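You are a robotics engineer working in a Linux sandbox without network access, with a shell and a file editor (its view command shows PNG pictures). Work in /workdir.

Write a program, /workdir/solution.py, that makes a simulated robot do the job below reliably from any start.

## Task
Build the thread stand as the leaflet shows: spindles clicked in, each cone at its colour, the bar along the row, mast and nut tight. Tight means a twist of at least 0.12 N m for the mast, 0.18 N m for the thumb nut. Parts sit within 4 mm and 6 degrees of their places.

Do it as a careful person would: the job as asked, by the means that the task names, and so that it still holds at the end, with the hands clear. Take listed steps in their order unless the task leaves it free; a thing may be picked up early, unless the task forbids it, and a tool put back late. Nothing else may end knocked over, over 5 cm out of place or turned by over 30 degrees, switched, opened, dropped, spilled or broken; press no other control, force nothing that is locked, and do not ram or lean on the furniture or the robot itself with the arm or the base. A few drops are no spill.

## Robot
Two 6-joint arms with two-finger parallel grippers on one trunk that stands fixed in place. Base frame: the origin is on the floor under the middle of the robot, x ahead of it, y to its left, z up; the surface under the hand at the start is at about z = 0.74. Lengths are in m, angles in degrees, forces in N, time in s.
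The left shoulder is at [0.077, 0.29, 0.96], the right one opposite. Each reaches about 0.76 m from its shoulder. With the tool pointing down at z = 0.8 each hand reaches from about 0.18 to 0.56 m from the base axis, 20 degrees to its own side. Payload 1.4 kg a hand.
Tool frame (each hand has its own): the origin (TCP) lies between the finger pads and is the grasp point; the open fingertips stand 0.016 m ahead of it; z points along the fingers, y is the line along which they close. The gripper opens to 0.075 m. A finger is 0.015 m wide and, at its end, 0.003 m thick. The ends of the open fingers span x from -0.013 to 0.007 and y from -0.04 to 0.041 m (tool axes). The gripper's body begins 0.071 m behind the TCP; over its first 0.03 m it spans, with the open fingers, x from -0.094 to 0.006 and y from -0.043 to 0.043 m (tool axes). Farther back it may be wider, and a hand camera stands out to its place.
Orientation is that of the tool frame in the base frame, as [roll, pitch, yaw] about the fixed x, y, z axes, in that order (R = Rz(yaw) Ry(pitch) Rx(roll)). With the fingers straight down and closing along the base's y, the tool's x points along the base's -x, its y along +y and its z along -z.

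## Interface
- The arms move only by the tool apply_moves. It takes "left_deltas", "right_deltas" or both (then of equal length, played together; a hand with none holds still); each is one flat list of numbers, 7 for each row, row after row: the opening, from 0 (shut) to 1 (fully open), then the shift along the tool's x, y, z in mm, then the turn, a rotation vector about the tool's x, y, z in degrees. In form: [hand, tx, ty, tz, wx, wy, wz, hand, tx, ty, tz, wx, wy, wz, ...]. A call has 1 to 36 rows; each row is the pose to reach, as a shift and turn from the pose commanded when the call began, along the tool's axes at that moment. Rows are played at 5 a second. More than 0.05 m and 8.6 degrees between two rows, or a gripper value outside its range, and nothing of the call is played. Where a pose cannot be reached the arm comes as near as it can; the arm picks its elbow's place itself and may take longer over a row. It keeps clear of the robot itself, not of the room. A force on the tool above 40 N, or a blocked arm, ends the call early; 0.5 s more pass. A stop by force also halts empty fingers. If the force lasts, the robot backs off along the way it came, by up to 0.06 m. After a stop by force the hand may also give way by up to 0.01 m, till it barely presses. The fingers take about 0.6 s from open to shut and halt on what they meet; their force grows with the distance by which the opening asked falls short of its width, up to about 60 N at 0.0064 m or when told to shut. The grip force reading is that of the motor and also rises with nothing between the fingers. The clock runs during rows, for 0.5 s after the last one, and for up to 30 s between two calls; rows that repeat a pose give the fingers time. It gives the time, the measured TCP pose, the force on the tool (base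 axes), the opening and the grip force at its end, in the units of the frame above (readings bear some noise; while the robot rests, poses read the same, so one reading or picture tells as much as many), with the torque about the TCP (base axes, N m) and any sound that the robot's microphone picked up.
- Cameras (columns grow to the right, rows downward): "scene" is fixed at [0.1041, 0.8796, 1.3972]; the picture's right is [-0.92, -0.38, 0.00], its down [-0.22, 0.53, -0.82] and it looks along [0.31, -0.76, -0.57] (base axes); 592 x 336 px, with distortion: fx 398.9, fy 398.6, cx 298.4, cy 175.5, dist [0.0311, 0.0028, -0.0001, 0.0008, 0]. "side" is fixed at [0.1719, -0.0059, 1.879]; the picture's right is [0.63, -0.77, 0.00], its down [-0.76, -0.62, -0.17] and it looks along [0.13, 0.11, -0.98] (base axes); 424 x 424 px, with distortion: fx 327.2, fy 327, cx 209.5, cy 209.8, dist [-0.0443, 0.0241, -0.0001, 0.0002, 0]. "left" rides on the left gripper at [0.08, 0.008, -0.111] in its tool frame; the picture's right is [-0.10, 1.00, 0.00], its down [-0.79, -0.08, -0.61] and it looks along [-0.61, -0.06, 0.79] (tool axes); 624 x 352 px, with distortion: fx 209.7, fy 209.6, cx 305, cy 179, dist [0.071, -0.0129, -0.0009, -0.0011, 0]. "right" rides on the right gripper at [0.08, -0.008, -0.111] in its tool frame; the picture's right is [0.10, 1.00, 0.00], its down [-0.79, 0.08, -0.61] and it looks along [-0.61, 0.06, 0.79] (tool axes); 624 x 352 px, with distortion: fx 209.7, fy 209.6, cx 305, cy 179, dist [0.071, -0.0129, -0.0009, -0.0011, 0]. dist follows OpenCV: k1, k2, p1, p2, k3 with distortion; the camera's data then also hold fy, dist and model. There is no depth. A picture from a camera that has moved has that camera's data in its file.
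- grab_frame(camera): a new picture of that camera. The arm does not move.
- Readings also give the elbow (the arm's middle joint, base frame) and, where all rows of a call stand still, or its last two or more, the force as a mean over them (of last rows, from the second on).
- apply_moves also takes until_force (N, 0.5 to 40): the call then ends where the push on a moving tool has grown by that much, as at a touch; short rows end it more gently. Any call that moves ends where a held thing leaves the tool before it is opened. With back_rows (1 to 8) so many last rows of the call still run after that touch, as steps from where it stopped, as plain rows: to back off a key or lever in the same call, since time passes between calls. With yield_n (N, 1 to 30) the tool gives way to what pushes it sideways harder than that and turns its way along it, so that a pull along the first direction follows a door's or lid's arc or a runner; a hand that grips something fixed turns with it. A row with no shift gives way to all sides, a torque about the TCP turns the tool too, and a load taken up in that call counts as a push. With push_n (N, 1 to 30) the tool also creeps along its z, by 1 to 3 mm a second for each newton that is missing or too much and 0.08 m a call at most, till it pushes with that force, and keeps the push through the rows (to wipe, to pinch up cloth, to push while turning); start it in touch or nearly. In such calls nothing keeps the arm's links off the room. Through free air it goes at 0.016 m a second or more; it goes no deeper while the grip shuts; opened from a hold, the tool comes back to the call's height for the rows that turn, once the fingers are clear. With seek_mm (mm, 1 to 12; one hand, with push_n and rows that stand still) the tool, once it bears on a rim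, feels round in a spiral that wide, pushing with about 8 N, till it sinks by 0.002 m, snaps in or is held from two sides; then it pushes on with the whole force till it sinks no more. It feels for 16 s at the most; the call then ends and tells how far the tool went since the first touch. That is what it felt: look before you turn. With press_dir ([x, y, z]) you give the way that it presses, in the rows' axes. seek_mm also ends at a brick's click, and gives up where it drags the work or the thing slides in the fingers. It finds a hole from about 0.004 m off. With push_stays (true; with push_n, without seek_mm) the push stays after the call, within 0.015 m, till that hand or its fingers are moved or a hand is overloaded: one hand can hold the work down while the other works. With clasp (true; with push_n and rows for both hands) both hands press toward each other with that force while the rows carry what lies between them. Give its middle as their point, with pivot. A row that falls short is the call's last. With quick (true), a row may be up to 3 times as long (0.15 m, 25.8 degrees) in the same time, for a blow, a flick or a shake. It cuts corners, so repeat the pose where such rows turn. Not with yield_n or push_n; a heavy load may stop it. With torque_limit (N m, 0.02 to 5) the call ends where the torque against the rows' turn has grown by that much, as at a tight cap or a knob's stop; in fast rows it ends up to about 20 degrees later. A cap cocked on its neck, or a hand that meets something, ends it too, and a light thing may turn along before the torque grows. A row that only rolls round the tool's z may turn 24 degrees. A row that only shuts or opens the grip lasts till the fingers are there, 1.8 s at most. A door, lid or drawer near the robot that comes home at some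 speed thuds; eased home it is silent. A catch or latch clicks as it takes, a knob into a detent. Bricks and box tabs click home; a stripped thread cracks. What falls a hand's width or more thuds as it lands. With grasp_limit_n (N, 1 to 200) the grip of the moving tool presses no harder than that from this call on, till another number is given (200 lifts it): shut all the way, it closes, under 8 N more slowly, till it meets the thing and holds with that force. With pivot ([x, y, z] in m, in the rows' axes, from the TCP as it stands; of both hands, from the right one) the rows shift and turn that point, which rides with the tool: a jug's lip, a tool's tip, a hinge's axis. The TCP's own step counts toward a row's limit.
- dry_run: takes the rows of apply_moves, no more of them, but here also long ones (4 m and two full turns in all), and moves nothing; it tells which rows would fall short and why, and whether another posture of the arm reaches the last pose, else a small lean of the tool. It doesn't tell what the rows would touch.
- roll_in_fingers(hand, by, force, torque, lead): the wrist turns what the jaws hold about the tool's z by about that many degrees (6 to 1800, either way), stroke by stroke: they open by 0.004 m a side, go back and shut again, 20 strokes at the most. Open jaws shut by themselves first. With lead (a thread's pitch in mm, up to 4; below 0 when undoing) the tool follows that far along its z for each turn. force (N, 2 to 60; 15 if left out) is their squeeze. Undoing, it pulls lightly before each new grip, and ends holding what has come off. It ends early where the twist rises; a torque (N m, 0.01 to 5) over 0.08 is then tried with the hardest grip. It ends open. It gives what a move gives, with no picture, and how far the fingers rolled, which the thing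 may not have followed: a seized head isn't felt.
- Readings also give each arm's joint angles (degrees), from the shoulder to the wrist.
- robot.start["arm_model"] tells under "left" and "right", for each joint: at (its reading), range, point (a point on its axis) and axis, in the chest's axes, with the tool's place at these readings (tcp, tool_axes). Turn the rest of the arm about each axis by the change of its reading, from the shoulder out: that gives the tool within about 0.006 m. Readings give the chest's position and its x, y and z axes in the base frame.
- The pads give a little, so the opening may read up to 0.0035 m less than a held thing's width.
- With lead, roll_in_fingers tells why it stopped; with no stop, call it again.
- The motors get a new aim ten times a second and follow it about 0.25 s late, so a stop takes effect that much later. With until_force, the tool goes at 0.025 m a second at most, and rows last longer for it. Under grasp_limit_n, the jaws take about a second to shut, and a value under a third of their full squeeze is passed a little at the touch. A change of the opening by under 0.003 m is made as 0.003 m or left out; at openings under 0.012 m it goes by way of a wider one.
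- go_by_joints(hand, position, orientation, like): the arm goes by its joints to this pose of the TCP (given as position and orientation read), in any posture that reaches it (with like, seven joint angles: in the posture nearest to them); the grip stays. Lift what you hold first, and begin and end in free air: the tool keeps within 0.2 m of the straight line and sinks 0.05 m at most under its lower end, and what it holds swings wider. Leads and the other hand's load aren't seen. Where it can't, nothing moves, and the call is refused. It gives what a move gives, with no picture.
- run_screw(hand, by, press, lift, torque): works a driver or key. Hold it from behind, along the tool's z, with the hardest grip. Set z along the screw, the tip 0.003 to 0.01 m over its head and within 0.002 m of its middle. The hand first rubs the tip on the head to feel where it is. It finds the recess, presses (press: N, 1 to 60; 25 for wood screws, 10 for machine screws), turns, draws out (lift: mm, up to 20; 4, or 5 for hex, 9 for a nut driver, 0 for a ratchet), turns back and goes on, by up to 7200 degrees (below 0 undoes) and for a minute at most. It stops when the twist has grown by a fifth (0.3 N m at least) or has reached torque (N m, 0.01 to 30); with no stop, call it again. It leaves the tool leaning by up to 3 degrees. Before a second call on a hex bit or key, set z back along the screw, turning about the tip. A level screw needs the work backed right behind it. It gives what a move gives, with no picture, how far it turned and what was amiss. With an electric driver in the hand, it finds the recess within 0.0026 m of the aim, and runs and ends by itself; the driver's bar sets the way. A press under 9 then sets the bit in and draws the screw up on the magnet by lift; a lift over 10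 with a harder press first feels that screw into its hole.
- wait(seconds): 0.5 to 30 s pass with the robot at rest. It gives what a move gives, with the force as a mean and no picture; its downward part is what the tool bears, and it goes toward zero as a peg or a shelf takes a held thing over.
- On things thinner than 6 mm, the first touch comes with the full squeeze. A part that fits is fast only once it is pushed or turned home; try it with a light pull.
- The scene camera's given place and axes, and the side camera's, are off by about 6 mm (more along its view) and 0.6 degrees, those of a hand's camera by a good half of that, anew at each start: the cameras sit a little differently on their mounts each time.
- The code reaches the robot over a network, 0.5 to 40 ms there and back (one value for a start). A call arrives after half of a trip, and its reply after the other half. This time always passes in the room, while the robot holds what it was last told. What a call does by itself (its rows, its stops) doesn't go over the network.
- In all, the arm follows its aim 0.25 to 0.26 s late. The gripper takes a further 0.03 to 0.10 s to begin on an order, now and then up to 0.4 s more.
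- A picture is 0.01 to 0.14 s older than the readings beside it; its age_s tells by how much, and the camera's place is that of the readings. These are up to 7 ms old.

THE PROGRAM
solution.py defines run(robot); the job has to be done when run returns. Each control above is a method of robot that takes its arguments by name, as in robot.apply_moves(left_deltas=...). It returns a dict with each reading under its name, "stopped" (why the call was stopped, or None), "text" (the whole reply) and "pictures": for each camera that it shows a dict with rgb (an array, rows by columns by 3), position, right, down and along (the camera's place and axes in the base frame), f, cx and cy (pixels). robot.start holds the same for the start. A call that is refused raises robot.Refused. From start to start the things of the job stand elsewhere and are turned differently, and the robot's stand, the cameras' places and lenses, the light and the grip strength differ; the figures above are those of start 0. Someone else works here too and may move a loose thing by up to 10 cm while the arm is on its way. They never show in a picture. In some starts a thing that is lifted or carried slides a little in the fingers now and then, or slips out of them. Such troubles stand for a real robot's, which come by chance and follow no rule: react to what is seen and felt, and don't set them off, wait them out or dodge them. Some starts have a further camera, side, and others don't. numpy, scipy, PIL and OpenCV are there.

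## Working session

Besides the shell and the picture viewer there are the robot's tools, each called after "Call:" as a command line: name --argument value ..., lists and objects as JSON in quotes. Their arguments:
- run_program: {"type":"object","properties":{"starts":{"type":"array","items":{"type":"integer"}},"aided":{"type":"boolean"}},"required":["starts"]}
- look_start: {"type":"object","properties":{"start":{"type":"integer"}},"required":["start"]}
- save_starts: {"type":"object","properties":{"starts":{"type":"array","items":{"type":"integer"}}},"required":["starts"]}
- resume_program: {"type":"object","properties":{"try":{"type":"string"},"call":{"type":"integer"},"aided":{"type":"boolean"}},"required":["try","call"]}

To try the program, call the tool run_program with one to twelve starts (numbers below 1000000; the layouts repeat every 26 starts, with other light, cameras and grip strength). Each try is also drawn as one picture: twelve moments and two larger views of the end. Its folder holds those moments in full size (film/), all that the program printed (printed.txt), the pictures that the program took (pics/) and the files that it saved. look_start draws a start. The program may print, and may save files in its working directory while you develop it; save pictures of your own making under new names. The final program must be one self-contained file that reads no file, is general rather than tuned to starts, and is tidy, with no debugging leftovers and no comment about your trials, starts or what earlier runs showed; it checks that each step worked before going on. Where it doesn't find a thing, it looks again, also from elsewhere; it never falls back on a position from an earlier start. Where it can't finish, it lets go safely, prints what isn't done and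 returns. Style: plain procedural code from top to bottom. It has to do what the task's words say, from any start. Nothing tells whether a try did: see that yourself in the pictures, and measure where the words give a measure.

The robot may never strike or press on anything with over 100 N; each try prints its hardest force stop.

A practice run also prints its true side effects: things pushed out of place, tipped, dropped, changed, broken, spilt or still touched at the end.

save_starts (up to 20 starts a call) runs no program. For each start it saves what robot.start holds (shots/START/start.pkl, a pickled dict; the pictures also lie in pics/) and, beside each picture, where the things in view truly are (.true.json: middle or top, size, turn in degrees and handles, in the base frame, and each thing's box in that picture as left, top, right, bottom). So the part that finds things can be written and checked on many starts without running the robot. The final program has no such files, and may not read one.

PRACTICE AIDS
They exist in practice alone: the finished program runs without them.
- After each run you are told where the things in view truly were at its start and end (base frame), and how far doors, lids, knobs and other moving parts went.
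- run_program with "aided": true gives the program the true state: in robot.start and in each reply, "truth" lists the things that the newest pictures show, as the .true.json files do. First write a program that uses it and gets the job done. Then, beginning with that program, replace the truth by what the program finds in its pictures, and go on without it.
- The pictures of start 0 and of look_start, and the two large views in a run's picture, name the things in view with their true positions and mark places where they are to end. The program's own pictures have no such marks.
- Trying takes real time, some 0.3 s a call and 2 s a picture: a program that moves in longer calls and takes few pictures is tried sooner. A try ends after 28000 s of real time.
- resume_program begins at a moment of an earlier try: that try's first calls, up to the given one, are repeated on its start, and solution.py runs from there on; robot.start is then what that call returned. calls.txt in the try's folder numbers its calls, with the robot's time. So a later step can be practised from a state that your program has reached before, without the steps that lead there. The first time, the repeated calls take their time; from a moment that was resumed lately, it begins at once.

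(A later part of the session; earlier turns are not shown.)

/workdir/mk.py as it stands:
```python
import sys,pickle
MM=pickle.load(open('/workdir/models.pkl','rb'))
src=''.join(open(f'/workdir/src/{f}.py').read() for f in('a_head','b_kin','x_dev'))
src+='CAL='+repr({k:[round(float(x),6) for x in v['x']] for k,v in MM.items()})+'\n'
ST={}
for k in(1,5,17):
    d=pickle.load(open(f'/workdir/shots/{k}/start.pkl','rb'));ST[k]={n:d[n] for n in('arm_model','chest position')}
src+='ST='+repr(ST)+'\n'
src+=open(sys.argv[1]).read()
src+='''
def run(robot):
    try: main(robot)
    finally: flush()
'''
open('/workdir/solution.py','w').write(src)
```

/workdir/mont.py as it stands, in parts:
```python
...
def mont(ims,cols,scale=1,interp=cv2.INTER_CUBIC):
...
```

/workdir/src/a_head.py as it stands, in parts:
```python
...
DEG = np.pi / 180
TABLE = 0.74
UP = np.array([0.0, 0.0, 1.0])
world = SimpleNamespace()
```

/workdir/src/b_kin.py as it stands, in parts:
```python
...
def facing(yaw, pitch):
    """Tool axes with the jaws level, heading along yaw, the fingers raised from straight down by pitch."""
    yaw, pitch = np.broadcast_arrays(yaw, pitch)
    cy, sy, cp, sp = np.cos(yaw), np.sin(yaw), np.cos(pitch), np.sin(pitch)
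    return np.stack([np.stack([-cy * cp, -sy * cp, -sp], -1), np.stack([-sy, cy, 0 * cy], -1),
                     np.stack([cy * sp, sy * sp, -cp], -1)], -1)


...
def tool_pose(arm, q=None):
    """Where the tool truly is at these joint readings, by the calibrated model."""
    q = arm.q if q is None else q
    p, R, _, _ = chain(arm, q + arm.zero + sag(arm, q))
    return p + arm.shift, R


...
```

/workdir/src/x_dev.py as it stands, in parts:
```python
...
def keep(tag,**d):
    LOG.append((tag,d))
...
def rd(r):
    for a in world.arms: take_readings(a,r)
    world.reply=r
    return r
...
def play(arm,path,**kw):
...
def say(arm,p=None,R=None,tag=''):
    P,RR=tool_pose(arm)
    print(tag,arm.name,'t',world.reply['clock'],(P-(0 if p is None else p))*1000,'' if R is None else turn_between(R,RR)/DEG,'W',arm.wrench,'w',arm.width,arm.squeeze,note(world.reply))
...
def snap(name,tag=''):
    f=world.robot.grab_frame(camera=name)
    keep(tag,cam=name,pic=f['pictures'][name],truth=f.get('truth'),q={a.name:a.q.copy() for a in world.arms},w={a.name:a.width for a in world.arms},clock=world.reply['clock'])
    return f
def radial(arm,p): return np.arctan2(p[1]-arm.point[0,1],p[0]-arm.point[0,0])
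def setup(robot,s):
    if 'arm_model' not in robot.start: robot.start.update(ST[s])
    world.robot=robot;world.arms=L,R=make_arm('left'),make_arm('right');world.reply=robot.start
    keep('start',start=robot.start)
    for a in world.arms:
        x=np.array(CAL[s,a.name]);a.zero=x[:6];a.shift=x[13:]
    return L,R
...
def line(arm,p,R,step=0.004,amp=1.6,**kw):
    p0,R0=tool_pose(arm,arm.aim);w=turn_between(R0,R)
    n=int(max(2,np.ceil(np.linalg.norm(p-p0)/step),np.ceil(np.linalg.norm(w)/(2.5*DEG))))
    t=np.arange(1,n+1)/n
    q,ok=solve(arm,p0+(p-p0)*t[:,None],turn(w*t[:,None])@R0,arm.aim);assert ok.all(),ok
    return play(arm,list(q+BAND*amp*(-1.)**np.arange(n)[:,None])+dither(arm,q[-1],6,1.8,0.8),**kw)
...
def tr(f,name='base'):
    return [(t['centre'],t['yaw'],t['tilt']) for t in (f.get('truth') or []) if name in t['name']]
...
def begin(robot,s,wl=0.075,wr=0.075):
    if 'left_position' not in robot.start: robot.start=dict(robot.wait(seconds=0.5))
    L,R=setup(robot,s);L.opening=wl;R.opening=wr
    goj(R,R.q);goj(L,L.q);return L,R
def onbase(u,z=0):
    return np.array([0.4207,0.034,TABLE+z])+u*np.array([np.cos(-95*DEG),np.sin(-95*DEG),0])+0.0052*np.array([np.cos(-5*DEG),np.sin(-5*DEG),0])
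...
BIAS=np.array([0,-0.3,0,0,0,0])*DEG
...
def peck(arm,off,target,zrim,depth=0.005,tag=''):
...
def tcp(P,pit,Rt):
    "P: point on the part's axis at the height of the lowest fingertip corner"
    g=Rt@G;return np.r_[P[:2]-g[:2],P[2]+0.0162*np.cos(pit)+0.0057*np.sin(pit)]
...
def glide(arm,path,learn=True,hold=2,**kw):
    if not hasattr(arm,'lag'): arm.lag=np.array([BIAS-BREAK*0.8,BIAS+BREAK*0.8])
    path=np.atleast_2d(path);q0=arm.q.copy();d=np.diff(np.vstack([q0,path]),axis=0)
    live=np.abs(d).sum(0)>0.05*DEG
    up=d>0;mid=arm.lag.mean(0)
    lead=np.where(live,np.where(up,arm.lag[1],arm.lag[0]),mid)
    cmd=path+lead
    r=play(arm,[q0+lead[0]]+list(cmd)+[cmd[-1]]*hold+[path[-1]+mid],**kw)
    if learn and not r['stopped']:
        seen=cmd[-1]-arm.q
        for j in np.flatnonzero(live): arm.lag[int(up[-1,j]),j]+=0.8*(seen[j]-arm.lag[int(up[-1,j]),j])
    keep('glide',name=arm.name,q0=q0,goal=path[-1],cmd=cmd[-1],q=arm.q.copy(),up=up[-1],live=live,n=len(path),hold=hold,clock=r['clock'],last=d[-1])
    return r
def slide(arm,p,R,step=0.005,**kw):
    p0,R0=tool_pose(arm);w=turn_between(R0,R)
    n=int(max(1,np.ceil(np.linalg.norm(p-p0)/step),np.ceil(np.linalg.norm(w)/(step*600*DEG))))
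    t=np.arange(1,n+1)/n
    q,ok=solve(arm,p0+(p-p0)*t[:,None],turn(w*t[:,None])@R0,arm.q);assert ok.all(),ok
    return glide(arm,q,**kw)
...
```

Call:
run_program --starts '[1,5,17]'

```text
start 1: the program ran to its end; ended at 224 s after 118 calls; force stops 0; side effects: none; picture: runs/027_start1/film.png
truly, at the start (base frame, m): thread stand base middle [0.42, 0.034, 0.755], turned -95.0 degrees; cone dish middle [0.612, -0.39, 0.747], turned -3.0 degrees; cone adapter middle [0.49, 0.332, 0.761], turned 42.0 degrees; yellow thread cone middle [0.413, 0.294, 0.796], turned -100.0 degrees; cone dish middle [0.452, -0.289, 0.747], turned 85.0 degrees; cone adapter middle [0.559, 0.234, 0.761], turned 79.0 degrees; orange thread cone middle [0.3, 0.273, 0.796], turned -170.0 degrees; cone dish middle [0.292, -0.207, 0.747], turned -73.0 degrees; cone adapter middle [0.571, 0.159, 0.761], turned -15.0 degrees; teal thread cone middle [0.453, 0.437, 0.796], turned -162.0 degrees; cone dish middle [0.296, -0.322, 0.747], turned -163.0 degrees; cone adapter middle [0.537, -0.014, 0.761], turned -90.0 degrees; purple thread cone middle [0.317, 0.444, 0.796], turned -152.0 degrees; thread guide bar middle [0.294, 0.025, 0.758], turned -78.0 degrees; spindle middle [0.545, -0.088, 0.799], turned -88.0 degrees; spindle middle [0.547, -0.133, 0.799], turned -88.0 degrees
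truly, at the end (base frame, m): thread stand base middle [0.42, 0.034, 0.755], turned -95.0 degrees; cone dish middle [0.612, -0.39, 0.747], turned -3.0 degrees; cone adapter middle [0.49, 0.332, 0.761], turned 42.0 degrees; yellow thread cone middle [0.413, 0.294, 0.796], turned -100.0 degrees; cone dish middle [0.452, -0.289, 0.747], turned 85.0 degrees; cone adapter middle [0.559, 0.234, 0.761], turned 79.0 degrees; orange thread cone middle [0.3, 0.273, 0.796], turned -170.0 degrees; cone dish middle [0.292, -0.207, 0.747], turned -73.0 degrees; cone adapter middle [0.571, 0.159, 0.761], turned -15.0 degrees; teal thread cone middle [0.453, 0.437, 0.796], turned -162.0 degrees; cone dish middle [0.296, -0.322, 0.747], turned -163.0 degrees; cone adapter middle [0.537, -0.014, 0.761], turned -90.0 degrees; purple thread cone middle [0.317, 0.444, 0.796], turned -152.0 degrees; thread guide bar middle [0.294, 0.025, 0.758], turned -78.0 degrees; spindle middle [0.545, -0.088, 0.799], turned -88.0 degrees; spindle middle [0.547, -0.133, 0.799], turned -88.0 degrees
[-0.18  0.72  0.55  0.35]  dz 0.03 [-0.27  0.06 -1.66  0.22]  dz 0.04 [-0.85 -0.35 -0.34  0.22]  dz -0.03 [ 1.5  -0.22 -1.09  0.07]  dz -0.07 [1.04 0.98 2.52 0.6 ]
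  small [-0.37  1.23  0.17  0.16] [ 0.42  1.14 -1.27  0.14] [-1.54  0.35 -3.11  0.74]
  small [-0.92  0.48 -1.68  0.25] [ 0.39 -0.13  1.62  0.19] [-0.08  0.49  0.28  0.06]
  small [-0.44  0.35 -0.56  0.14] [0.78 0.28 2.73 0.32] [ 1.04 -0.02  2.66  0.38]
  lag [-0.5  -1.86 -1.03 -1.56 -1.25 -0.98  0.72  1.52  1.02  1.06  1.39  1.02]
right arrive [-1.4   0.26 -4.43  0.84] [ 0.05  0.26 -2.01  0.4 ] [ 0.1   0.05 -1.64  0.32] [0.66 0.39 1.4  0.44] 121.1 3.5
  dz 0.01 [ 0.84 -0.19  1.03  0.23]  dz 0.02 [-0.56 -0.67 -1.41  0.19]  dz 0.03 [-0.24 -0.38  2.83  0.12]  dz 0.04 [0.26 0.1  0.4  0.16]  dz -0.03 [ 0.9  -0.41  0.11  0.06]  dz -0.07 [ 1.48 -0.28 -1.26  0.4 ]
  small [-0.35 -0.2  -1.19  0.25] [0.22 0.85 0.39 0.08] [-0.08 -0.06 -0.28  0.1 ]
  small [ 1.14 -0.15 -0.24  0.07] [-3.02  0.43 -2.    0.33] [ 0.66 -0.33  1.75  0.29]
  small [-1.27  0.78 -0.44  0.31] [0.65 0.1  0.62 0.26] [-1.11  0.02 -1.42  0.51]
  lag [-0.51 -1.37 -1.16 -1.68 -0.82 -0.9   0.54  0.8   0.86  1.18  0.99  0.96]
right arrive [ 0.42 -1.    1.31  0.47] [ 0.59 -0.43  1.04  0.33] [ 0.05 -0.02 -0.78  0.15] [-0.47  0.97 -0.4   0.23] 156.8 4.2
  dz 0.01 [0.91 0.25 0.41 0.24]  dz 0.02 [ 0.38 -0.21  0.81  0.06]  dz 0.03 [-0.43  0.26 -0.17  0.22]  dz 0.04 [ 0.13 -0.   -0.53  0.31]  dz -0.03 [ 0.35  0.45 -0.25  0.28]  dz -0.07 [0.95 0.35 2.43 0.34]
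  small [-0.71 -0.88 -2.4   0.56] [-0.08  1.21 -1.08  0.25] [-0.29  0.27  1.62  0.42]
  small [ 0.03 -0.9   1.52  0.32] [-0.6  -0.64  0.3   0.08] [1.33 0.28 1.03 0.15]
  small [ 0.31  0.08 -0.12  0.05] [ 0.22  0.16 -0.02  0.04] [ 0.22  0.16 -0.02  0.04]
  lag [-0.39 -1.37 -1.12 -1.75 -0.87 -0.92  0.66  0.91  1.21  1.54  0.9   0.88]
right arrive [-1.18  1.38  1.59  0.28] [-0.6  -0.15  1.08  0.09] [ 0.23 -0.33  0.46  0.1 ] [ 0.14 -0.17  0.46  0.09] 193.6 4.4
  dz 0.01 [-0.35 -0.36 -2.1   0.05]  dz 0.02 [0.61 0.4  0.82 0.1 ]  dz 0.03 [ 0.1   0.3  -0.24  0.11]  dz 0.04 [-0.91 -0.28  0.14  0.2 ]  dz -0.03 [ 0.37  0.01 -3.62  0.4 ]  dz -0.07 [ 0.65 -0.28  0.65  0.16]
  small [-0.34  0.37 -2.09  0.35] [-0.2  -0.62 -1.22  0.21] [-0.03  0.27 -1.06  0.22]
  small [-0.13 -0.15  1.71  0.19] [ 0.4  -0.05 -1.02  0.3 ] [ 0.17 -0.22 -1.02  0.28]
  small [-0.88  0.36  1.46  0.23] [-0.23  0.74 -0.24  0.12] [-0.21 -0.44  0.15  0.11]
  lag [-0.59 -1.84 -1.32 -1.76 -0.8  -0.96  0.64  1.27  0.95  1.39  0.92  0.72]

start 5: the program ran to its end; ended at 223 s after 118 calls; force stops 0; side effects: none; picture: runs/027_start5/film.png
truly, at the start (base frame, m): thread stand base middle [0.413, 0.025, 0.755], turned -90.0 degrees; cone dish middle [0.343, -0.268, 0.747], turned -109.0 degrees; cone adapter middle [0.611, 0.17, 0.761], turned -145.0 degrees; yellow thread cone middle [0.514, 0.263, 0.796], turned -43.0 degrees; cone dish middle [0.441, -0.216, 0.747], turned -175.0 degrees; cone adapter middle [0.316, 0.485, 0.761], turned 89.0 degrees; orange thread cone middle [0.304, 0.244, 0.796], turned -133.0 degrees; cone dish middle [0.48, -0.459, 0.747], turned -80.0 degrees; cone adapter middle [0.594, 0.057, 0.761], turned -130.0 degrees; teal thread cone middle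 [0.523, 0.412, 0.796], turned -3.0 degrees; cone dish middle [0.273, -0.413, 0.747], turned 61.0 degrees; cone adapter middle [0.548, 0.176, 0.761], turned -176.0 degrees; purple thread cone middle [0.314, 0.355, 0.796], turned 109.0 degrees; thread guide bar middle [0.277, 0.024, 0.758], turned -103.0 degrees; spindle middle [0.538, -0.102, 0.799], turned -79.0 degrees; spindle middle [0.546, -0.146, 0.799], turned -79.0 degrees
truly, at the end (base frame, m): thread stand base middle [0.413, 0.025, 0.755], turned -90.0 degrees; cone dish middle [0.343, -0.268, 0.747], turned -109.0 degrees; cone adapter middle [0.611, 0.17, 0.761], turned -145.0 degrees; yellow thread cone middle [0.514, 0.263, 0.796], turned -43.0 degrees; cone dish middle [0.441, -0.216, 0.747], turned -175.0 degrees; cone adapter middle [0.316, 0.485, 0.761], turned 89.0 degrees; orange thread cone middle [0.304, 0.244, 0.796], turned -133.0 degrees; cone dish middle [0.48, -0.459, 0.747], turned -80.0 degrees; cone adapter middle [0.594, 0.057, 0.761], turned -130.0 degrees; teal thread cone middle [0.523, 0.412, 0.796], turned -3.0 degrees; cone dish middle [0.273, -0.413, 0.747], turned 61.0 degrees; cone adapter middle [0.548, 0.176, 0.761], turned -176.0 degrees; purple thread cone middle [0.314, 0.355, 0.796], turned 109.0 degrees; thread guide bar middle [0.277, 0.024, 0.758], turned -103.0 degrees; spindle middle [0.538, -0.102, 0.799], turned -79.0 degrees; spindle middle [0.546, -0.146, 0.799], turned -79.0 degrees
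[ 0.8  -0.61 -0.07  0.06]  dz 0.03 [-1.02 -0.96 -0.65  0.24]  dz 0.04 [-1.02 -0.77  0.75  0.23]  dz -0.03 [ 1.24 -0.18 -2.5   0.19]  dz -0.07 [-0.39 -0.69  2.08  0.3 ]
  small [-1.16  0.24 -1.03  0.39] [-0.07  0.5   0.16  0.18] [ 0.44 -1.35  0.34  0.35]
  small [-0.14 -0.55  1.32  0.15] [ 1.83 -0.23 -1.1   0.16] [-0.45  1.07 -4.69  0.4 ]
  small [-1.69 -1.53 -1.17  0.4 ] [0.88 0.03 0.28 0.06] [1.13 0.24 0.8  0.18]
  lag [-0.7  -1.93 -1.12 -1.68 -0.9  -1.02  0.49  1.17  0.71  1.7   1.    0.9 ]
right arrive [ 1.09  0.2  -1.29  0.61] [ 1.92 -0.1   0.32  0.11] [ 1.39 -0.32  0.24  0.19] [-0.84  0.08 -0.67  0.11] 121.7 3.7
  dz 0.01 [ 0.08 -0.23  0.61  0.07]  dz 0.02 [ 0.21 -0.3  -0.02  0.04]  dz 0.03 [ 0.91 -0.12  1.66  0.57]  dz 0.04 [-0.3  -0.23  1.06  0.2 ]  dz -0.03 [-4.06  1.23 -3.64  0.52]  dz -0.07 [ 0.4  -0.53  0.74  0.34]
  small [-0.95  0.26 -0.89  0.36] [-0.19 -0.93 -0.53  0.24] [-0.22 -0.62 -0.19  0.16]
  small [ 0.61 -0.41  0.96  0.16] [-1.14 -0.75  0.13  0.05] [-0.85  0.48 -0.12  0.09]
  small [-1.5  -0.25 -0.79  0.13] [1.05 0.35 0.71 0.14] [ 0.94 -0.72 -0.11  0.14]
  lag [-0.57 -1.41 -1.49 -1.23 -0.98 -0.93  0.45  1.17  1.12  1.07  1.16  0.93]
right arrive [-0.23  0.04 -1.12  0.36] [ 0.14 -0.28  1.03  0.16] [-0.67  0.05 -1.37  0.34] [0.3  0.4  2.33 0.46] 157.0 4.2
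  dz 0.01 [0.17 0.65 1.02 0.31]  dz 0.02 [-0.35 -0.96 -1.28  0.28]  dz 0.03 [-0.33  0.05  0.76  0.33]  dz 0.04 [-0.48 -0.27 -0.31  0.1 ]  dz -0.03 [ 1.8   0.41 -0.47  0.15]  dz -0.07 [ 1.42  0.26 -2.98  0.05]
  small [ 0.99  0.17 -0.05  0.09] [ 0.23 -0.23  3.1   0.45] [-1.3  -1.09 -0.83  0.18]
  small [-2.58 -1.39 -4.34  0.77] [ 1.88  0.69 -0.51  0.1 ] [0.28 0.34 3.47 0.55]
  small [-1.43 -0.79 -0.39  0.13] [1.12 1.63 1.95 0.24] [-0.62  1.26  0.9   0.15]
  lag [-0.7  -1.45 -1.08 -1.4  -1.14 -0.99  0.38  1.11  1.02  1.15  1.07  0.9 ]
right arrive [-0.63 -2.13 -0.17  0.27] [ 0.15 -1.27  0.53  0.4 ] [ 0.07 -0.83  0.52  0.13] [ 0.15 -0.84  0.52  0.1 ] 193.5 4.5
  dz 0.01 [-0.57 -0.01 -0.64  0.06]  dz 0.02 [-0.86 -0.42  1.9   0.24]  dz 0.03 [ 0.19  1.25 -0.69  0.36]  dz 0.04 [1.94 0.96 0.16 0.24]  dz -0.03 [ 0.01  0.35 -3.39  0.32]  dz -0.07 [ 1.84  0.06 -0.1   0.21]
  small [-0.64 -0.12 -3.44  0.59] [-0.77 -0.41  0.42  0.13] [-0.21  0.59  0.77  0.12]
  small [-0.77  0.21 -0.71  0.21] [ 0.52 -0.71  1.07  0.26] [-0.89 -0.56 -1.01  0.29]
  small [0.03 0.43 1.36 0.39] [0.04 0.52 1.29 0.34] [ 0.01  0.65 -2.46  0.34]
  lag [-0.54 -1.85 -1.23 -0.92 -0.81 -0.97  0.52  1.33  0.74  0.94  1.2   1.01]

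start 17: the program ran to its end; ended at 224 s after 118 calls; force stops 0; side effects: none; picture: runs/027_start17/film.png
truly, at the start (base frame, m): thread stand base middle [0.434, 0.022, 0.755], turned -86.0 degrees; cone dish middle [0.315, -0.271, 0.747], turned 116.0 degrees; cone adapter middle [0.603, 0.09, 0.761], turned 36.0 degrees; yellow thread cone middle [0.526, 0.287, 0.796], turned -15.0 degrees; cone dish middle [0.306, -0.436, 0.747], turned -79.0 degrees; cone adapter middle [0.545, 0.183, 0.761], turned 108.0 degrees; orange thread cone middle [0.339, 0.275, 0.796], turned 122.0 degrees; cone dish middle [0.424, -0.284, 0.747], turned 169.0 degrees; cone adapter middle [0.625, 0.272, 0.761], turned -158.0 degrees; teal thread cone middle [0.495, 0.417, 0.796], turned -128.0 degrees; cone dish middle [0.424, -0.431, 0.747], turned -172.0 degrees; cone adapter middle [0.624, 0.009, 0.761], turned -79.0 degrees; purple thread cone middle [0.405, 0.39, 0.796], turned 90.0 degrees; thread guide bar middle [0.318, 0.059, 0.758], turned -100.0 degrees; spindle middle [0.544, -0.111, 0.799], turned -86.0 degrees; spindle middle [0.547, -0.156, 0.799], turned -86.0 degrees
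truly, at the end (base frame, m): thread stand base middle [0.434, 0.022, 0.755], turned -86.0 degrees; cone dish middle [0.315, -0.271, 0.747], turned 116.0 degrees; cone adapter middle [0.603, 0.09, 0.761], turned 36.0 degrees; yellow thread cone middle [0.526, 0.287, 0.796], turned -15.0 degrees; cone dish middle [0.306, -0.436, 0.747], turned -79.0 degrees; cone adapter middle [0.545, 0.183, 0.761], turned 108.0 degrees; orange thread cone middle [0.339, 0.275, 0.796], turned 122.0 degrees; cone dish middle [0.424, -0.284, 0.747], turned 169.0 degrees; cone adapter middle [0.625, 0.272, 0.761], turned -158.0 degrees; teal thread cone middle [0.495, 0.417, 0.796], turned -128.0 degrees; cone dish middle [0.424, -0.431, 0.747], turned -172.0 degrees; cone adapter middle [0.624, 0.009, 0.761], turned -79.0 degrees; purple thread cone middle [0.405, 0.39, 0.796], turned 90.0 degrees; thread guide bar middle [0.318, 0.059, 0.758], turned -100.0 degrees; spindle middle [0.544, -0.111, 0.799], turned -86.0 degrees; spindle middle [0.547, -0.156, 0.799], turned -86.0 degrees
dz 0.02 [-0.56  0.39 -0.42  0.09]  dz 0.03 [0.03 0.16 0.26 0.1 ]  dz 0.04 [-1.25  0.2   0.1   0.1 ]  dz -0.03 [ 0.   -0.41  0.64  0.12]  dz -0.07 [ 0.75 -0.55  2.03  0.14]
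  small [-0.2  -1.   -0.89  0.15] [-0.7  -1.32 -1.38  0.2 ] [-0.77 -0.71 -1.28  0.32]
  small [ 0.38 -0.79  0.34  0.52] [-0.25  0.33 -2.06  0.24] [-0.47 -0.38 -1.25  0.1 ]
  small [-0.84 -0.5   0.85  0.09] [0.01 0.92 0.25 0.1 ] [0.13 0.28 0.44 0.06]
  lag [-0.64 -1.79 -1.58 -1.79 -1.37 -1.16  0.46  1.56  0.72  1.63  1.19  0.81]
right arrive [-3.19 -1.07 -4.06  0.62] [ 1.46 -0.    1.48  0.11] [ 1.39 -0.37  1.43  0.14] [ 0.51 -0.29 -1.68  0.23] 121.1 3.9
  dz 0.01 [ 0.57 -0.59 -1.63  0.31]  dz 0.02 [-1.14  1.    0.6   0.11]  dz 0.03 [-0.6  -0.97 -0.31  0.2 ]  dz 0.04 [-0.45  0.18 -0.67  0.08]  dz -0.03 [0.96 0.03 0.32 0.23]  dz -0.07 [0.44 0.   3.04 0.38]
  small [1.44 0.04 2.12 0.33] [-1.23  0.4  -0.84  0.16] [-0.43 -0.46 -3.77  0.67]
  small [-1.03 -0.16 -2.38  0.43] [-0.22 -0.45 -0.6   0.08] [-0.14 -0.17 -0.42  0.2 ]
  small [-0.86 -0.37 -0.87  0.09] [-0.26 -0.21  0.31  0.21] [ 0.83 -0.46  1.6   0.18]
  lag [-0.38 -1.65 -1.3  -1.37 -0.94 -0.78  0.62  1.15  0.85  1.09  1.08  0.89]
right arrive [1.31 1.37 0.91 0.39] [1.13 2.57 0.39 0.37] [-1.21 -0.59 -0.47  0.08] [-0.81 -0.83 -0.47  0.3 ] 156.7 4.2
  dz 0.01 [ 0.77 -0.59  1.67  0.45]  dz 0.02 [-0.02  1.14  1.01  0.48]  dz 0.03 [-1.02 -0.35  0.58  0.15]  dz 0.04 [-0.26  0.44 -1.21  0.22]  dz -0.03 [-0.28 -0.98 -0.43  0.12]  dz -0.07 [ 0.67 -0.   -1.84  0.38]
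  small [ 0.36 -1.25  0.26  0.28] [ 0.65 -0.4  -0.45  0.2 ] [-0.44 -0.82  2.    0.2 ]
  small [2.27 0.96 1.5  0.33] [ 1.13  0.46 -0.66  0.14] [0.21 0.61 0.14 0.13]
  small [-1.42 -0.04 -0.4   0.09] [-0.89 -0.05 -0.55  0.27] [-0.43  0.26 -0.28  0.14]
  lag [-0.45 -1.91 -1.27 -1.28 -0.81 -1.01  0.77  1.17  1.21  1.18  1.06  0.94]
right arrive [-1.02  2.05  0.85  0.49] [-0.84  0.09  2.29  0.12] [-1.29 -2.04 -2.98  0.45] [-0.64 -1.33 -1.    0.15] 193.4 4.3
  dz 0.01 [-0.44  0.91 -1.44  0.19]  dz 0.02 [ 0.87 -1.08  0.01  0.24]  dz 0.03 [-0.76  0.68  0.63  0.13]  dz 0.04 [ 1.51 -0.58  0.36  0.13]  dz -0.03 [2.74 1.41 2.6  0.47]  dz -0.07 [0.83 0.81 4.39 0.62]
  small [-0.47 -0.03  0.09  0.3 ] [ 0.04  0.21 -2.05  0.12] [-1.34 -0.59 -2.19  0.37]
  small [-1.6  -0.08  0.4   0.11] [ 2.32 -0.2   0.82  0.18] [ 1.14 -0.43 -2.78  0.18]
  small [ 0.51 -0.48 -1.38  0.08] [ 0.08 -0.21  0.58  0.17] [-0.03 -1.1   0.03  0.15]
  lag [-0.56 -2.11 -1.07 -0.92 -1.08 -1.02  0.65  1.32  0.77  1.25  0.9   0.8 ]
```

```bash
cd /workdir && export OMP_NUM_THREADS=1 && cat > an1.py <<'E'
import pickle,glob,numpy as np
np.set_printoptions(precision=2,suppress=True,linewidth=200)
D=np.pi/180
for run in sorted(glob.glob('runs/027*')):
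    L=[d for t,d in pickle.load(open(run+'/log.pkl','rb')) if t=='glide']
    for name in('left','right'):
        G=[d for d in L if d['name']==name]
        for j in range(6):
            X=[(d['q'][j],(d['cmd'][j]-d['q'][j])/D,1 if d['up'][j] else -1,(d['q'][j]-d['q0'][j])/D,d['hold'],i//20) for i,d in enumerate(G) if d['live'][j] and abs(d['q'][j]-d['q0'][j])>0.08*D]
            X=np.array(X);q,lag,s,dq,h,blk=X.T
            best=[]
            A0=np.c_[s,np.ones(len(s))];r0=lag-A0@np.linalg.lstsq(A0,lag,rcond=None)[0]
            for N in np.arange(2,400,0.5):
                A=np.c_[A0,np.sin(N*q),np.cos(N*q)];c=np.linalg.lstsq(A,lag,rcond=None)[0];best.append(((lag-A@c).std(),N,np.hypot(*c[2:])))
            b=min(best)
            print(run[-7:],name,j,len(q),np.linalg.lstsq(A0,lag,rcond=None)[0],'sd %.3f'%r0.std(),'best %.3f N %.1f A %.2f'%b,'small %.2f big %.2f'%(np.mean((r0*s)[abs(dq)<0.5]),np.mean((r0*s)[abs(dq)>=0.5])),'ac %.2f'%np.corrcoef(r0[1:],r0[:-1])[0,1])
E
python an1.py
```

```text
_start1 left 0 18 [0.56 0.07] sd 0.084 best 0.067 N 239.5 A 0.08 small -0.00 big 0.01 ac -0.15
_start1 left 1 32 [ 1.37 -0.09] sd 0.261 best 0.205 N 15.5 A 0.48 small 0.04 big -0.03 ac 0.12
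_start1 left 2 45 [ 1.1  -0.21] sd 0.244 best 0.219 N 312.5 A 0.16 small -0.04 big 0.03 ac 0.04
_start1 left 3 47 [ 1.47 -0.02] sd 0.238 best 0.195 N 159.0 A 0.22 small 0.01 big -0.01 ac -0.01
_start1 left 4 18 [ 1.19 -0.07] sd 0.326 best 0.166 N 86.0 A 0.72 small -0.01 big 0.02 ac 0.21
_start1 left 5 25 [ 0.95 -0.03] sd 0.159 best 0.111 N 106.0 A 0.21 small -0.06 big 0.14 ac -0.20
_start1 right 0 22 [0.56 0.05] sd 0.050 best 0.037 N 194.0 A 0.07 small 0.01 big -0.02 ac 0.19
_start1 right 1 40 [ 1.22 -0.19] sd 0.248 best 0.206 N 15.0 A 0.33 small -0.00 big 0.00 ac -0.06
_start1 right 2 41 [ 1.14 -0.09] sd 0.213 best 0.189 N 387.0 A 0.14 small 0.05 big -0.02 ac -0.04
_start1 right 3 41 [ 1.54 -0.06] sd 0.237 best 0.206 N 188.5 A 0.17 small 0.00 big -0.00 ac 0.12
_start1 right 4 24 [0.93 0.05] sd 0.108 best 0.062 N 210.5 A 0.16 small -0.01 big 0.05 ac 0.17
_start1 right 5 21 [0.95 0.  ] sd 0.121 best 0.064 N 185.0 A 0.23 small -0.01 big 0.01 ac -0.09
start17 left 0 28 [0.55 0.02] sd 0.115 best 0.093 N 22.0 A 0.29 small 0.02 big -0.07 ac 0.40
start17 left 1 38 [ 1.41 -0.14] sd 0.268 best 0.211 N 2.0 A 4.05 small 0.03 big -0.03 ac -0.07
start17 left 2 48 [ 1.17 -0.22] sd 0.295 best 0.256 N 265.5 A 0.22 small -0.01 big 0.01 ac -0.04
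start17 left 3 45 [ 1.72 -0.  ] sd 0.283 best 0.243 N 189.0 A 0.24 small -0.11 big 0.06 ac -0.02
start17 left 4 22 [1.34 0.06] sd 0.169 best 0.142 N 70.5 A 0.35 small -0.01 big 0.04 ac 0.23
start17 left 5 27 [ 0.91 -0.03] sd 0.141 best 0.119 N 140.0 A 0.22 small -0.03 big 0.12 ac 0.16
start17 right 0 25 [0.6  0.02] sd 0.157 best 0.103 N 123.0 A 0.35 small -0.03 big 0.11 ac -0.07
start17 right 1 41 [ 1.51 -0.22] sd 0.309 best 0.246 N 16.0 A 0.55 small 0.16 big -0.13 ac 0.16
start17 right 2 48 [ 1.11 -0.13] sd 0.341 best 0.310 N 399.5 A 0.20 small 0.17 big -0.05 ac 0.23
start17 right 3 44 [ 1.23 -0.07] sd 0.286 best 0.252 N 75.0 A 0.21 small -0.14 big 0.07 ac 0.26
start17 right 4 18 [ 1.05 -0.04] sd 0.166 best 0.077 N 86.0 A 0.36 small -0.04 big 0.08 ac 0.12
start17 right 5 31 [ 0.96 -0.  ] sd 0.195 best 0.102 N 117.5 A 0.41 small -0.04 big 0.18 ac 0.28
_start5 left 0 29 [ 0.52 -0.02] sd 0.132 best 0.111 N 364.0 A 0.11 small 0.01 big -0.04 ac 0.29
_start5 left 1 41 [ 1.33 -0.09] sd 0.248 best 0.200 N 2.0 A 2.90 small 0.02 big -0.02 ac -0.06
_start5 left 2 46 [ 1.07 -0.24] sd 0.281 best 0.247 N 243.5 A 0.22 small 0.05 big -0.01 ac 0.18
_start5 left 3 51 [1.65 0.01] sd 0.268 best 0.236 N 216.5 A 0.20 small -0.07 big 0.06 ac -0.06
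_start5 left 4 26 [ 0.89 -0.03] sd 0.168 best 0.106 N 227.5 A 0.25 small -0.02 big 0.14 ac 0.09
_start5 left 5 31 [ 1.02 -0.07] sd 0.189 best 0.127 N 214.0 A 0.20 small -0.03 big 0.07 ac -0.02
_start5 right 0 21 [ 0.5  -0.02] sd 0.092 best 0.051 N 23.5 A 0.23 small 0.01 big -0.03 ac 0.35
_start5 right 1 43 [ 1.4  -0.18] sd 0.296 best 0.254 N 104.0 A 0.22 small 0.07 big -0.07 ac 0.07
_start5 right 2 46 [ 1.07 -0.13] sd 0.304 best 0.276 N 106.0 A 0.20 small 0.11 big -0.04 ac 0.21
_start5 right 3 46 [ 1.16 -0.05] sd 0.203 best 0.166 N 156.0 A 0.19 small -0.03 big 0.02 ac 0.09
_start5 right 4 25 [1.1  0.07] sd 0.154 best 0.099 N 69.5 A 0.33 small -0.03 big 0.16 ac 0.29
_start5 right 5 28 [0.97 0.01] sd 0.136 best 0.083 N 139.5 A 0.19 small -0.02 big 0.11 ac 0.08
```

```bash
cd /workdir && export OMP_NUM_THREADS=1 && cat > plot.py <<'E'
import cv2,numpy as np
COL=[(200,0,0),(0,140,0),(0,0,220),(180,0,180),(0,160,200),(120,120,0),(0,0,0),(100,100,100)]
def scatter(sets,xr,yr,title='',size=(600,420),lines=False):
    W,H=size;im=np.full((H,W,3),255,np.uint8)
    X=lambda x:int(np.clip(40+(x-xr[0])/(xr[1]-xr[0])*(W-50),-5,W+5));Y=lambda y:int(np.clip(H-25-(y-yr[0])/(yr[1]-yr[0])*(H-50),-5,H+5))
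    for x in np.linspace(*xr,7): cv2.line(im,(X(x),25),(X(x),H-25),(225,)*3);cv2.putText(im,'%.3g'%x,(X(x)-12,H-8),0,0.4,(0,0,0))
    for y in np.linspace(*yr,7): cv2.line(im,(40,Y(y)),(W-10,Y(y)),(225,)*3);cv2.putText(im,'%.3g'%y,(2,Y(y)+4),0,0.4,(0,0,0))
    for k,(x,y) in enumerate(sets):
        P=[(X(a),Y(b)) for a,b in zip(x,y)]
        for p in P: cv2.circle(im,p,2,COL[k%8],-1)
        if lines: cv2.polylines(im,[np.array(P)],False,COL[k%8])
    cv2.putText(im,title,(45,16),0,0.5,(0,0,0));return im
E
cat > an2.py <<'E'
import pickle,glob,numpy as np,cv2
from plot import *;from mont import mont
D=np.pi/180;ims=[]
for j in range(6):
  S=[]
  for run in sorted(glob.glob('runs/027*')):
    L=[d for t,d in pickle.load(open(run+'/log.pkl','rb')) if t=='glide']
    for name in('left','right'):
        G=[d for d in L if d['name']==name and d['live'][j] and d['n']==1]
        S.append(([(d['cmd'][j]-d['q0'][j])/D for d in G],[(d['q'][j]-d['q0'][j])/D for d in G]))
  ims.append(scatter(S,(-3,3),(-1.5,1.5),'j%d'%(j+1)))
cv2.imwrite('v/a.png',mont(ims,3))
E
python an2.py
```

```text
(no output)
```

View /workdir/v/a.png

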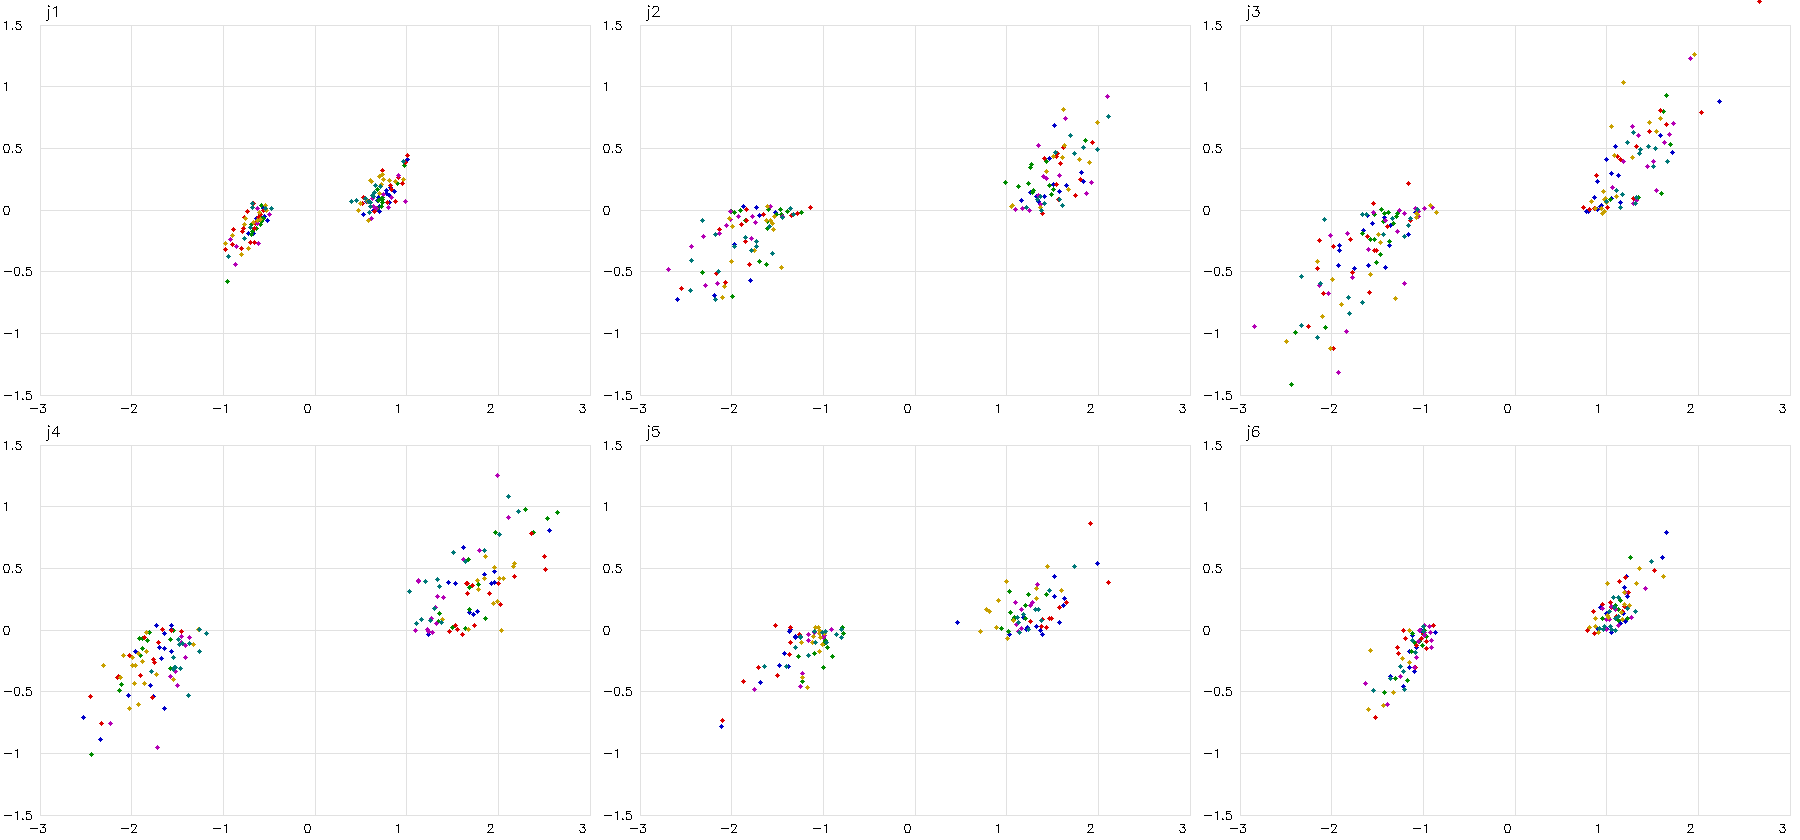

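```bash
cd /workdir && cat > e11.py <<'E'
def main(robot):
    L,R=setup(robot,1);A=R
    p,Rt=tool_pose(A)
    slide(A,np.r_[p[:2],1.05],facing(radial(A,p),25*DEG),step=0.02)
    slide(A,np.array([0.42,-0.3,1.03]),facing(0,35*DEG),step=0.03)
    q0=A.q.copy();s=np.array([1,1,1,1,1,1.])
    for rep in range(2):
        for c in list(np.arange(0,3.6,0.1))+list(np.arange(1.0,-2.6,-0.1)):
            play(A,[q0+s*c*DEG]);keep('st',c=c,q=(A.q-q0)/DEG,W=A.torque.copy(),t=world.reply['clock'])
    play(A,[q0+s*2.5*DEG]*2)
    for k in range(10):
        rd(robot.wait(seconds=1));print((A.q-q0)/DEG)
E
python mk.py e11.py
```

```text
(no output)
```

Call:
run_program --starts '[1]'

```text
start 1: the program ran to its end; ended at 131 s after 157 calls; force stops 0; side effects: none; picture: runs/028_start1/film.png
truly, at the start (base frame, m): thread stand base middle [0.42, 0.034, 0.755], turned -95.0 degrees; cone dish middle [0.612, -0.39, 0.747], turned -3.0 degrees; cone adapter middle [0.49, 0.332, 0.761], turned 42.0 degrees; yellow thread cone middle [0.413, 0.294, 0.796], turned -100.0 degrees; cone dish middle [0.452, -0.289, 0.747], turned 85.0 degrees; cone adapter middle [0.559, 0.234, 0.761], turned 79.0 degrees; orange thread cone middle [0.3, 0.273, 0.796], turned -170.0 degrees; cone dish middle [0.292, -0.207, 0.747], turned -73.0 degrees; cone adapter middle [0.571, 0.159, 0.761], turned -15.0 degrees; teal thread cone middle [0.453, 0.437, 0.796], turned -162.0 degrees; cone dish middle [0.296, -0.322, 0.747], turned -163.0 degrees; cone adapter middle [0.537, -0.014, 0.761], turned -90.0 degrees; purple thread cone middle [0.317, 0.444, 0.796], turned -152.0 degrees; thread guide bar middle [0.294, 0.025, 0.758], turned -78.0 degrees; spindle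 middle [0.545, -0.088, 0.799], turned -88.0 degrees; spindle middle [0.547, -0.133, 0.799], turned -88.0 degrees
truly, at the end (base frame, m): thread stand base middle [0.42, 0.034, 0.755], turned -95.0 degrees; cone dish middle [0.612, -0.39, 0.747], turned -3.0 degrees; cone adapter middle [0.49, 0.332, 0.761], turned 42.0 degrees; yellow thread cone middle [0.413, 0.294, 0.796], turned -100.0 degrees; cone dish middle [0.452, -0.289, 0.747], turned 85.0 degrees; cone adapter middle [0.559, 0.234, 0.761], turned 79.0 degrees; orange thread cone middle [0.3, 0.273, 0.796], turned -170.0 degrees; cone dish middle [0.292, -0.207, 0.747], turned -73.0 degrees; cone adapter middle [0.571, 0.159, 0.761], turned -15.0 degrees; teal thread cone middle [0.453, 0.437, 0.796], turned -162.0 degrees; cone dish middle [0.296, -0.322, 0.747], turned -163.0 degrees; cone adapter middle [0.537, -0.014, 0.761], turned -90.0 degrees; purple thread cone middle [0.317, 0.444, 0.796], turned -152.0 degrees; thread guide bar middle [0.294, 0.025, 0.758], turned -78.0 degrees; spindle middle [0.545, -0.088, 0.799], turned -88.0 degrees; spindle middle [0.547, -0.133, 0.799], turned -88.0 degrees
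[1.78 1.64 2.18 1.15 1.43 1.27]
[1.78 1.65 2.21 1.15 1.43 1.27]
[1.83 1.64 2.2  1.2  1.48 1.29]
[1.84 1.65 2.2  1.25 1.48 1.3 ]
[1.84 1.64 2.24 1.25 1.48 1.3 ]
[1.85 1.64 2.26 1.25 1.47 1.31]
[1.84 1.68 2.28 1.22 1.48 1.3 ]
[1.84 1.69 2.28 1.26 1.47 1.3 ]
[1.85 1.7  2.31 1.25 1.47 1.31]
[1.85 1.67 2.36 1.23 1.47 1.31]
```

```bash
cd /workdir && export OMP_NUM_THREADS=1 && cat > an2.py <<'E'
import pickle,glob,numpy as np,cv2
from plot import *;from mont import mont
L=[d for t,d in pickle.load(open('runs/028_start1/log.pkl','rb')) if t=='st']
c=np.array([d['c'] for d in L]);q=np.array([d['q'] for d in L]);n=len(c)//2
cv2.imwrite('v/a.png',mont([scatter([(c[:n],q[:n,j]),(c[n:],q[n:,j])],(-3,3.6),(-2,3.4),'j%d'%(j+1),lines=True) for j in range(6)],3))
E
python an2.py
```

```text
(no output)
```

View /workdir/v/a.png

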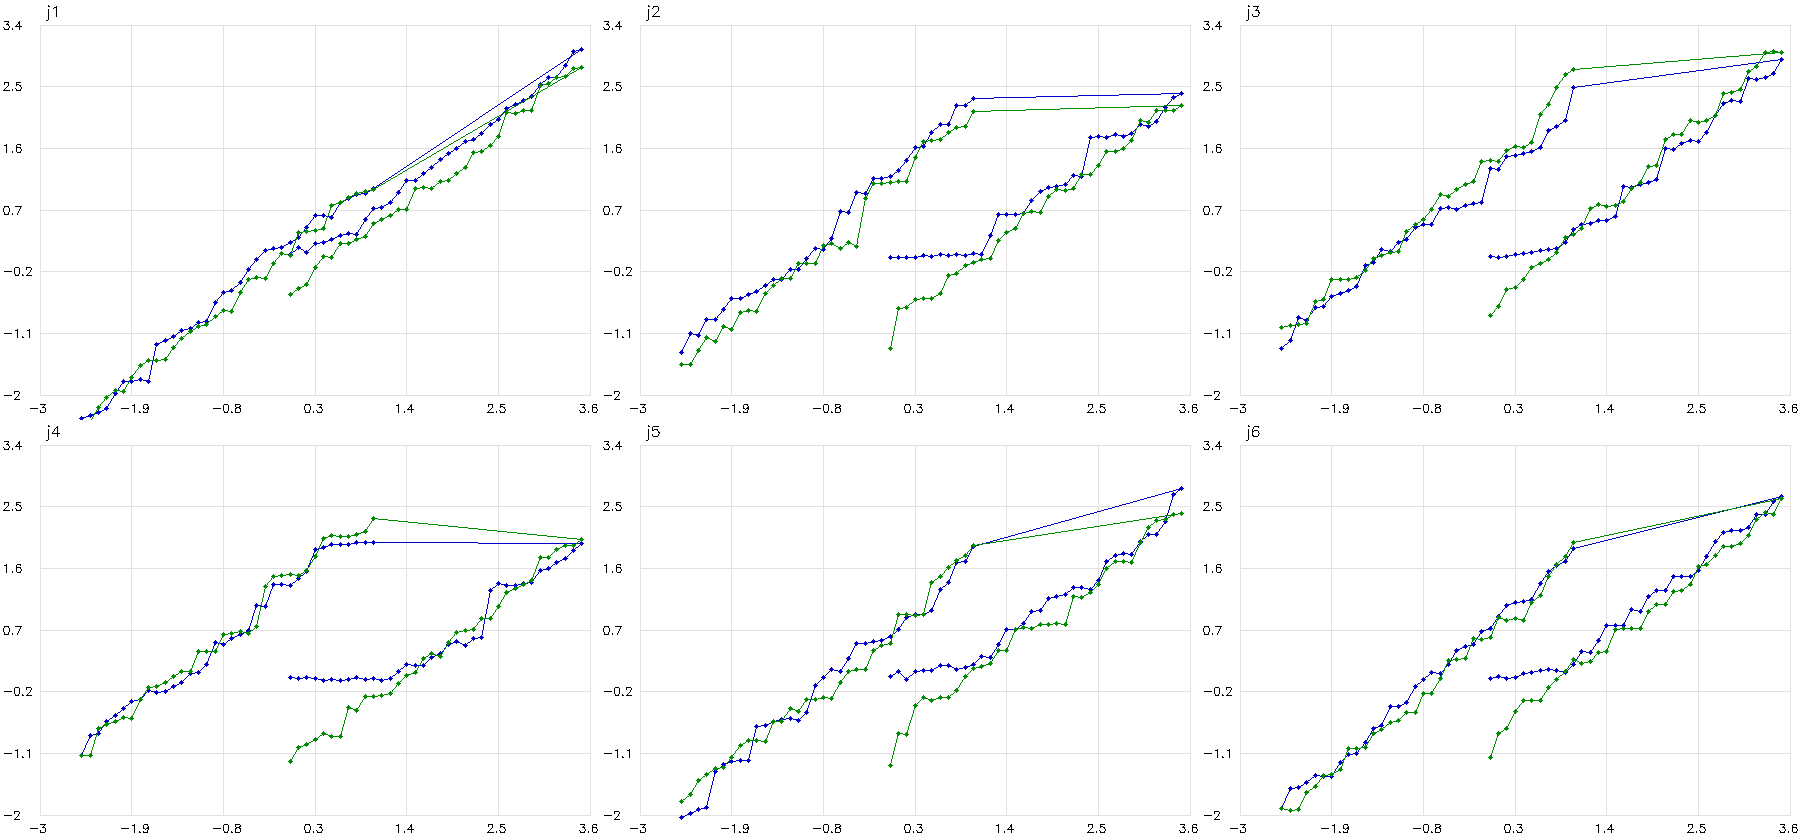

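```bash
cd /workdir && sed -i 's/+=0.8\*(seen/+=0.3*(seen/' src/x_dev.py && cat > e12.py <<'E'
def main(robot):
    L,R=begin(robot,1,wl=0.07,wr=0)
    M=onbase(0);pit=30*DEG
    p,Rt=tool_pose(R);off=Rt.T@(np.array([0.424,0.036,0.995])-p)
    Rp=facing(85*DEG,pit)
    for k in range(2): slide(R,M+0.251*UP-Rp@off,Rp)
    print(tr(snap('right','bar over'),'bar'),M);snap('left','bar over')
    if not peck(R,off,M,TABLE+0.248,0.009,'bar'):return
    for z in(0.236,0.231,0.226):
        slide(R,M+z*UP-Rp@off,Rp,learn=False);say(R,M+z*UP-Rp@off,Rp,z);print(tr(snap('left','bar %g'%z),'bar'))
    snap('right','bar seated')
    play(R,[R.q+BIAS]);R.opening=0.04;play(R,[R.q+BIAS]*4);slide(R,M+0.29*UP-Rp@off,Rp);print(tr(snap('right','bar off'),'bar'),tr(snap('left','bar off'),'bar'),tr(snap('left','bar off'),'purple'))
    slide(R,np.array([0.4,-0.2,1.05]),facing(20*DEG,35*DEG),step=0.03)
    P=np.array([0.68,-0.39,TABLE]);pit=45*DEG
    Rt=facing(radial(R,P),pit);slide(R,tcp(P+0.05*UP,pit,Rt)+[-0.03,0,0.12],Rt,step=0.03);slide(R,tcp(P+0.05*UP,pit,Rt),Rt,step=0.02)
    snap('right','nut');print(tool_pose(R))
E
python mk.py e12.py
```

```text
(no output)
```

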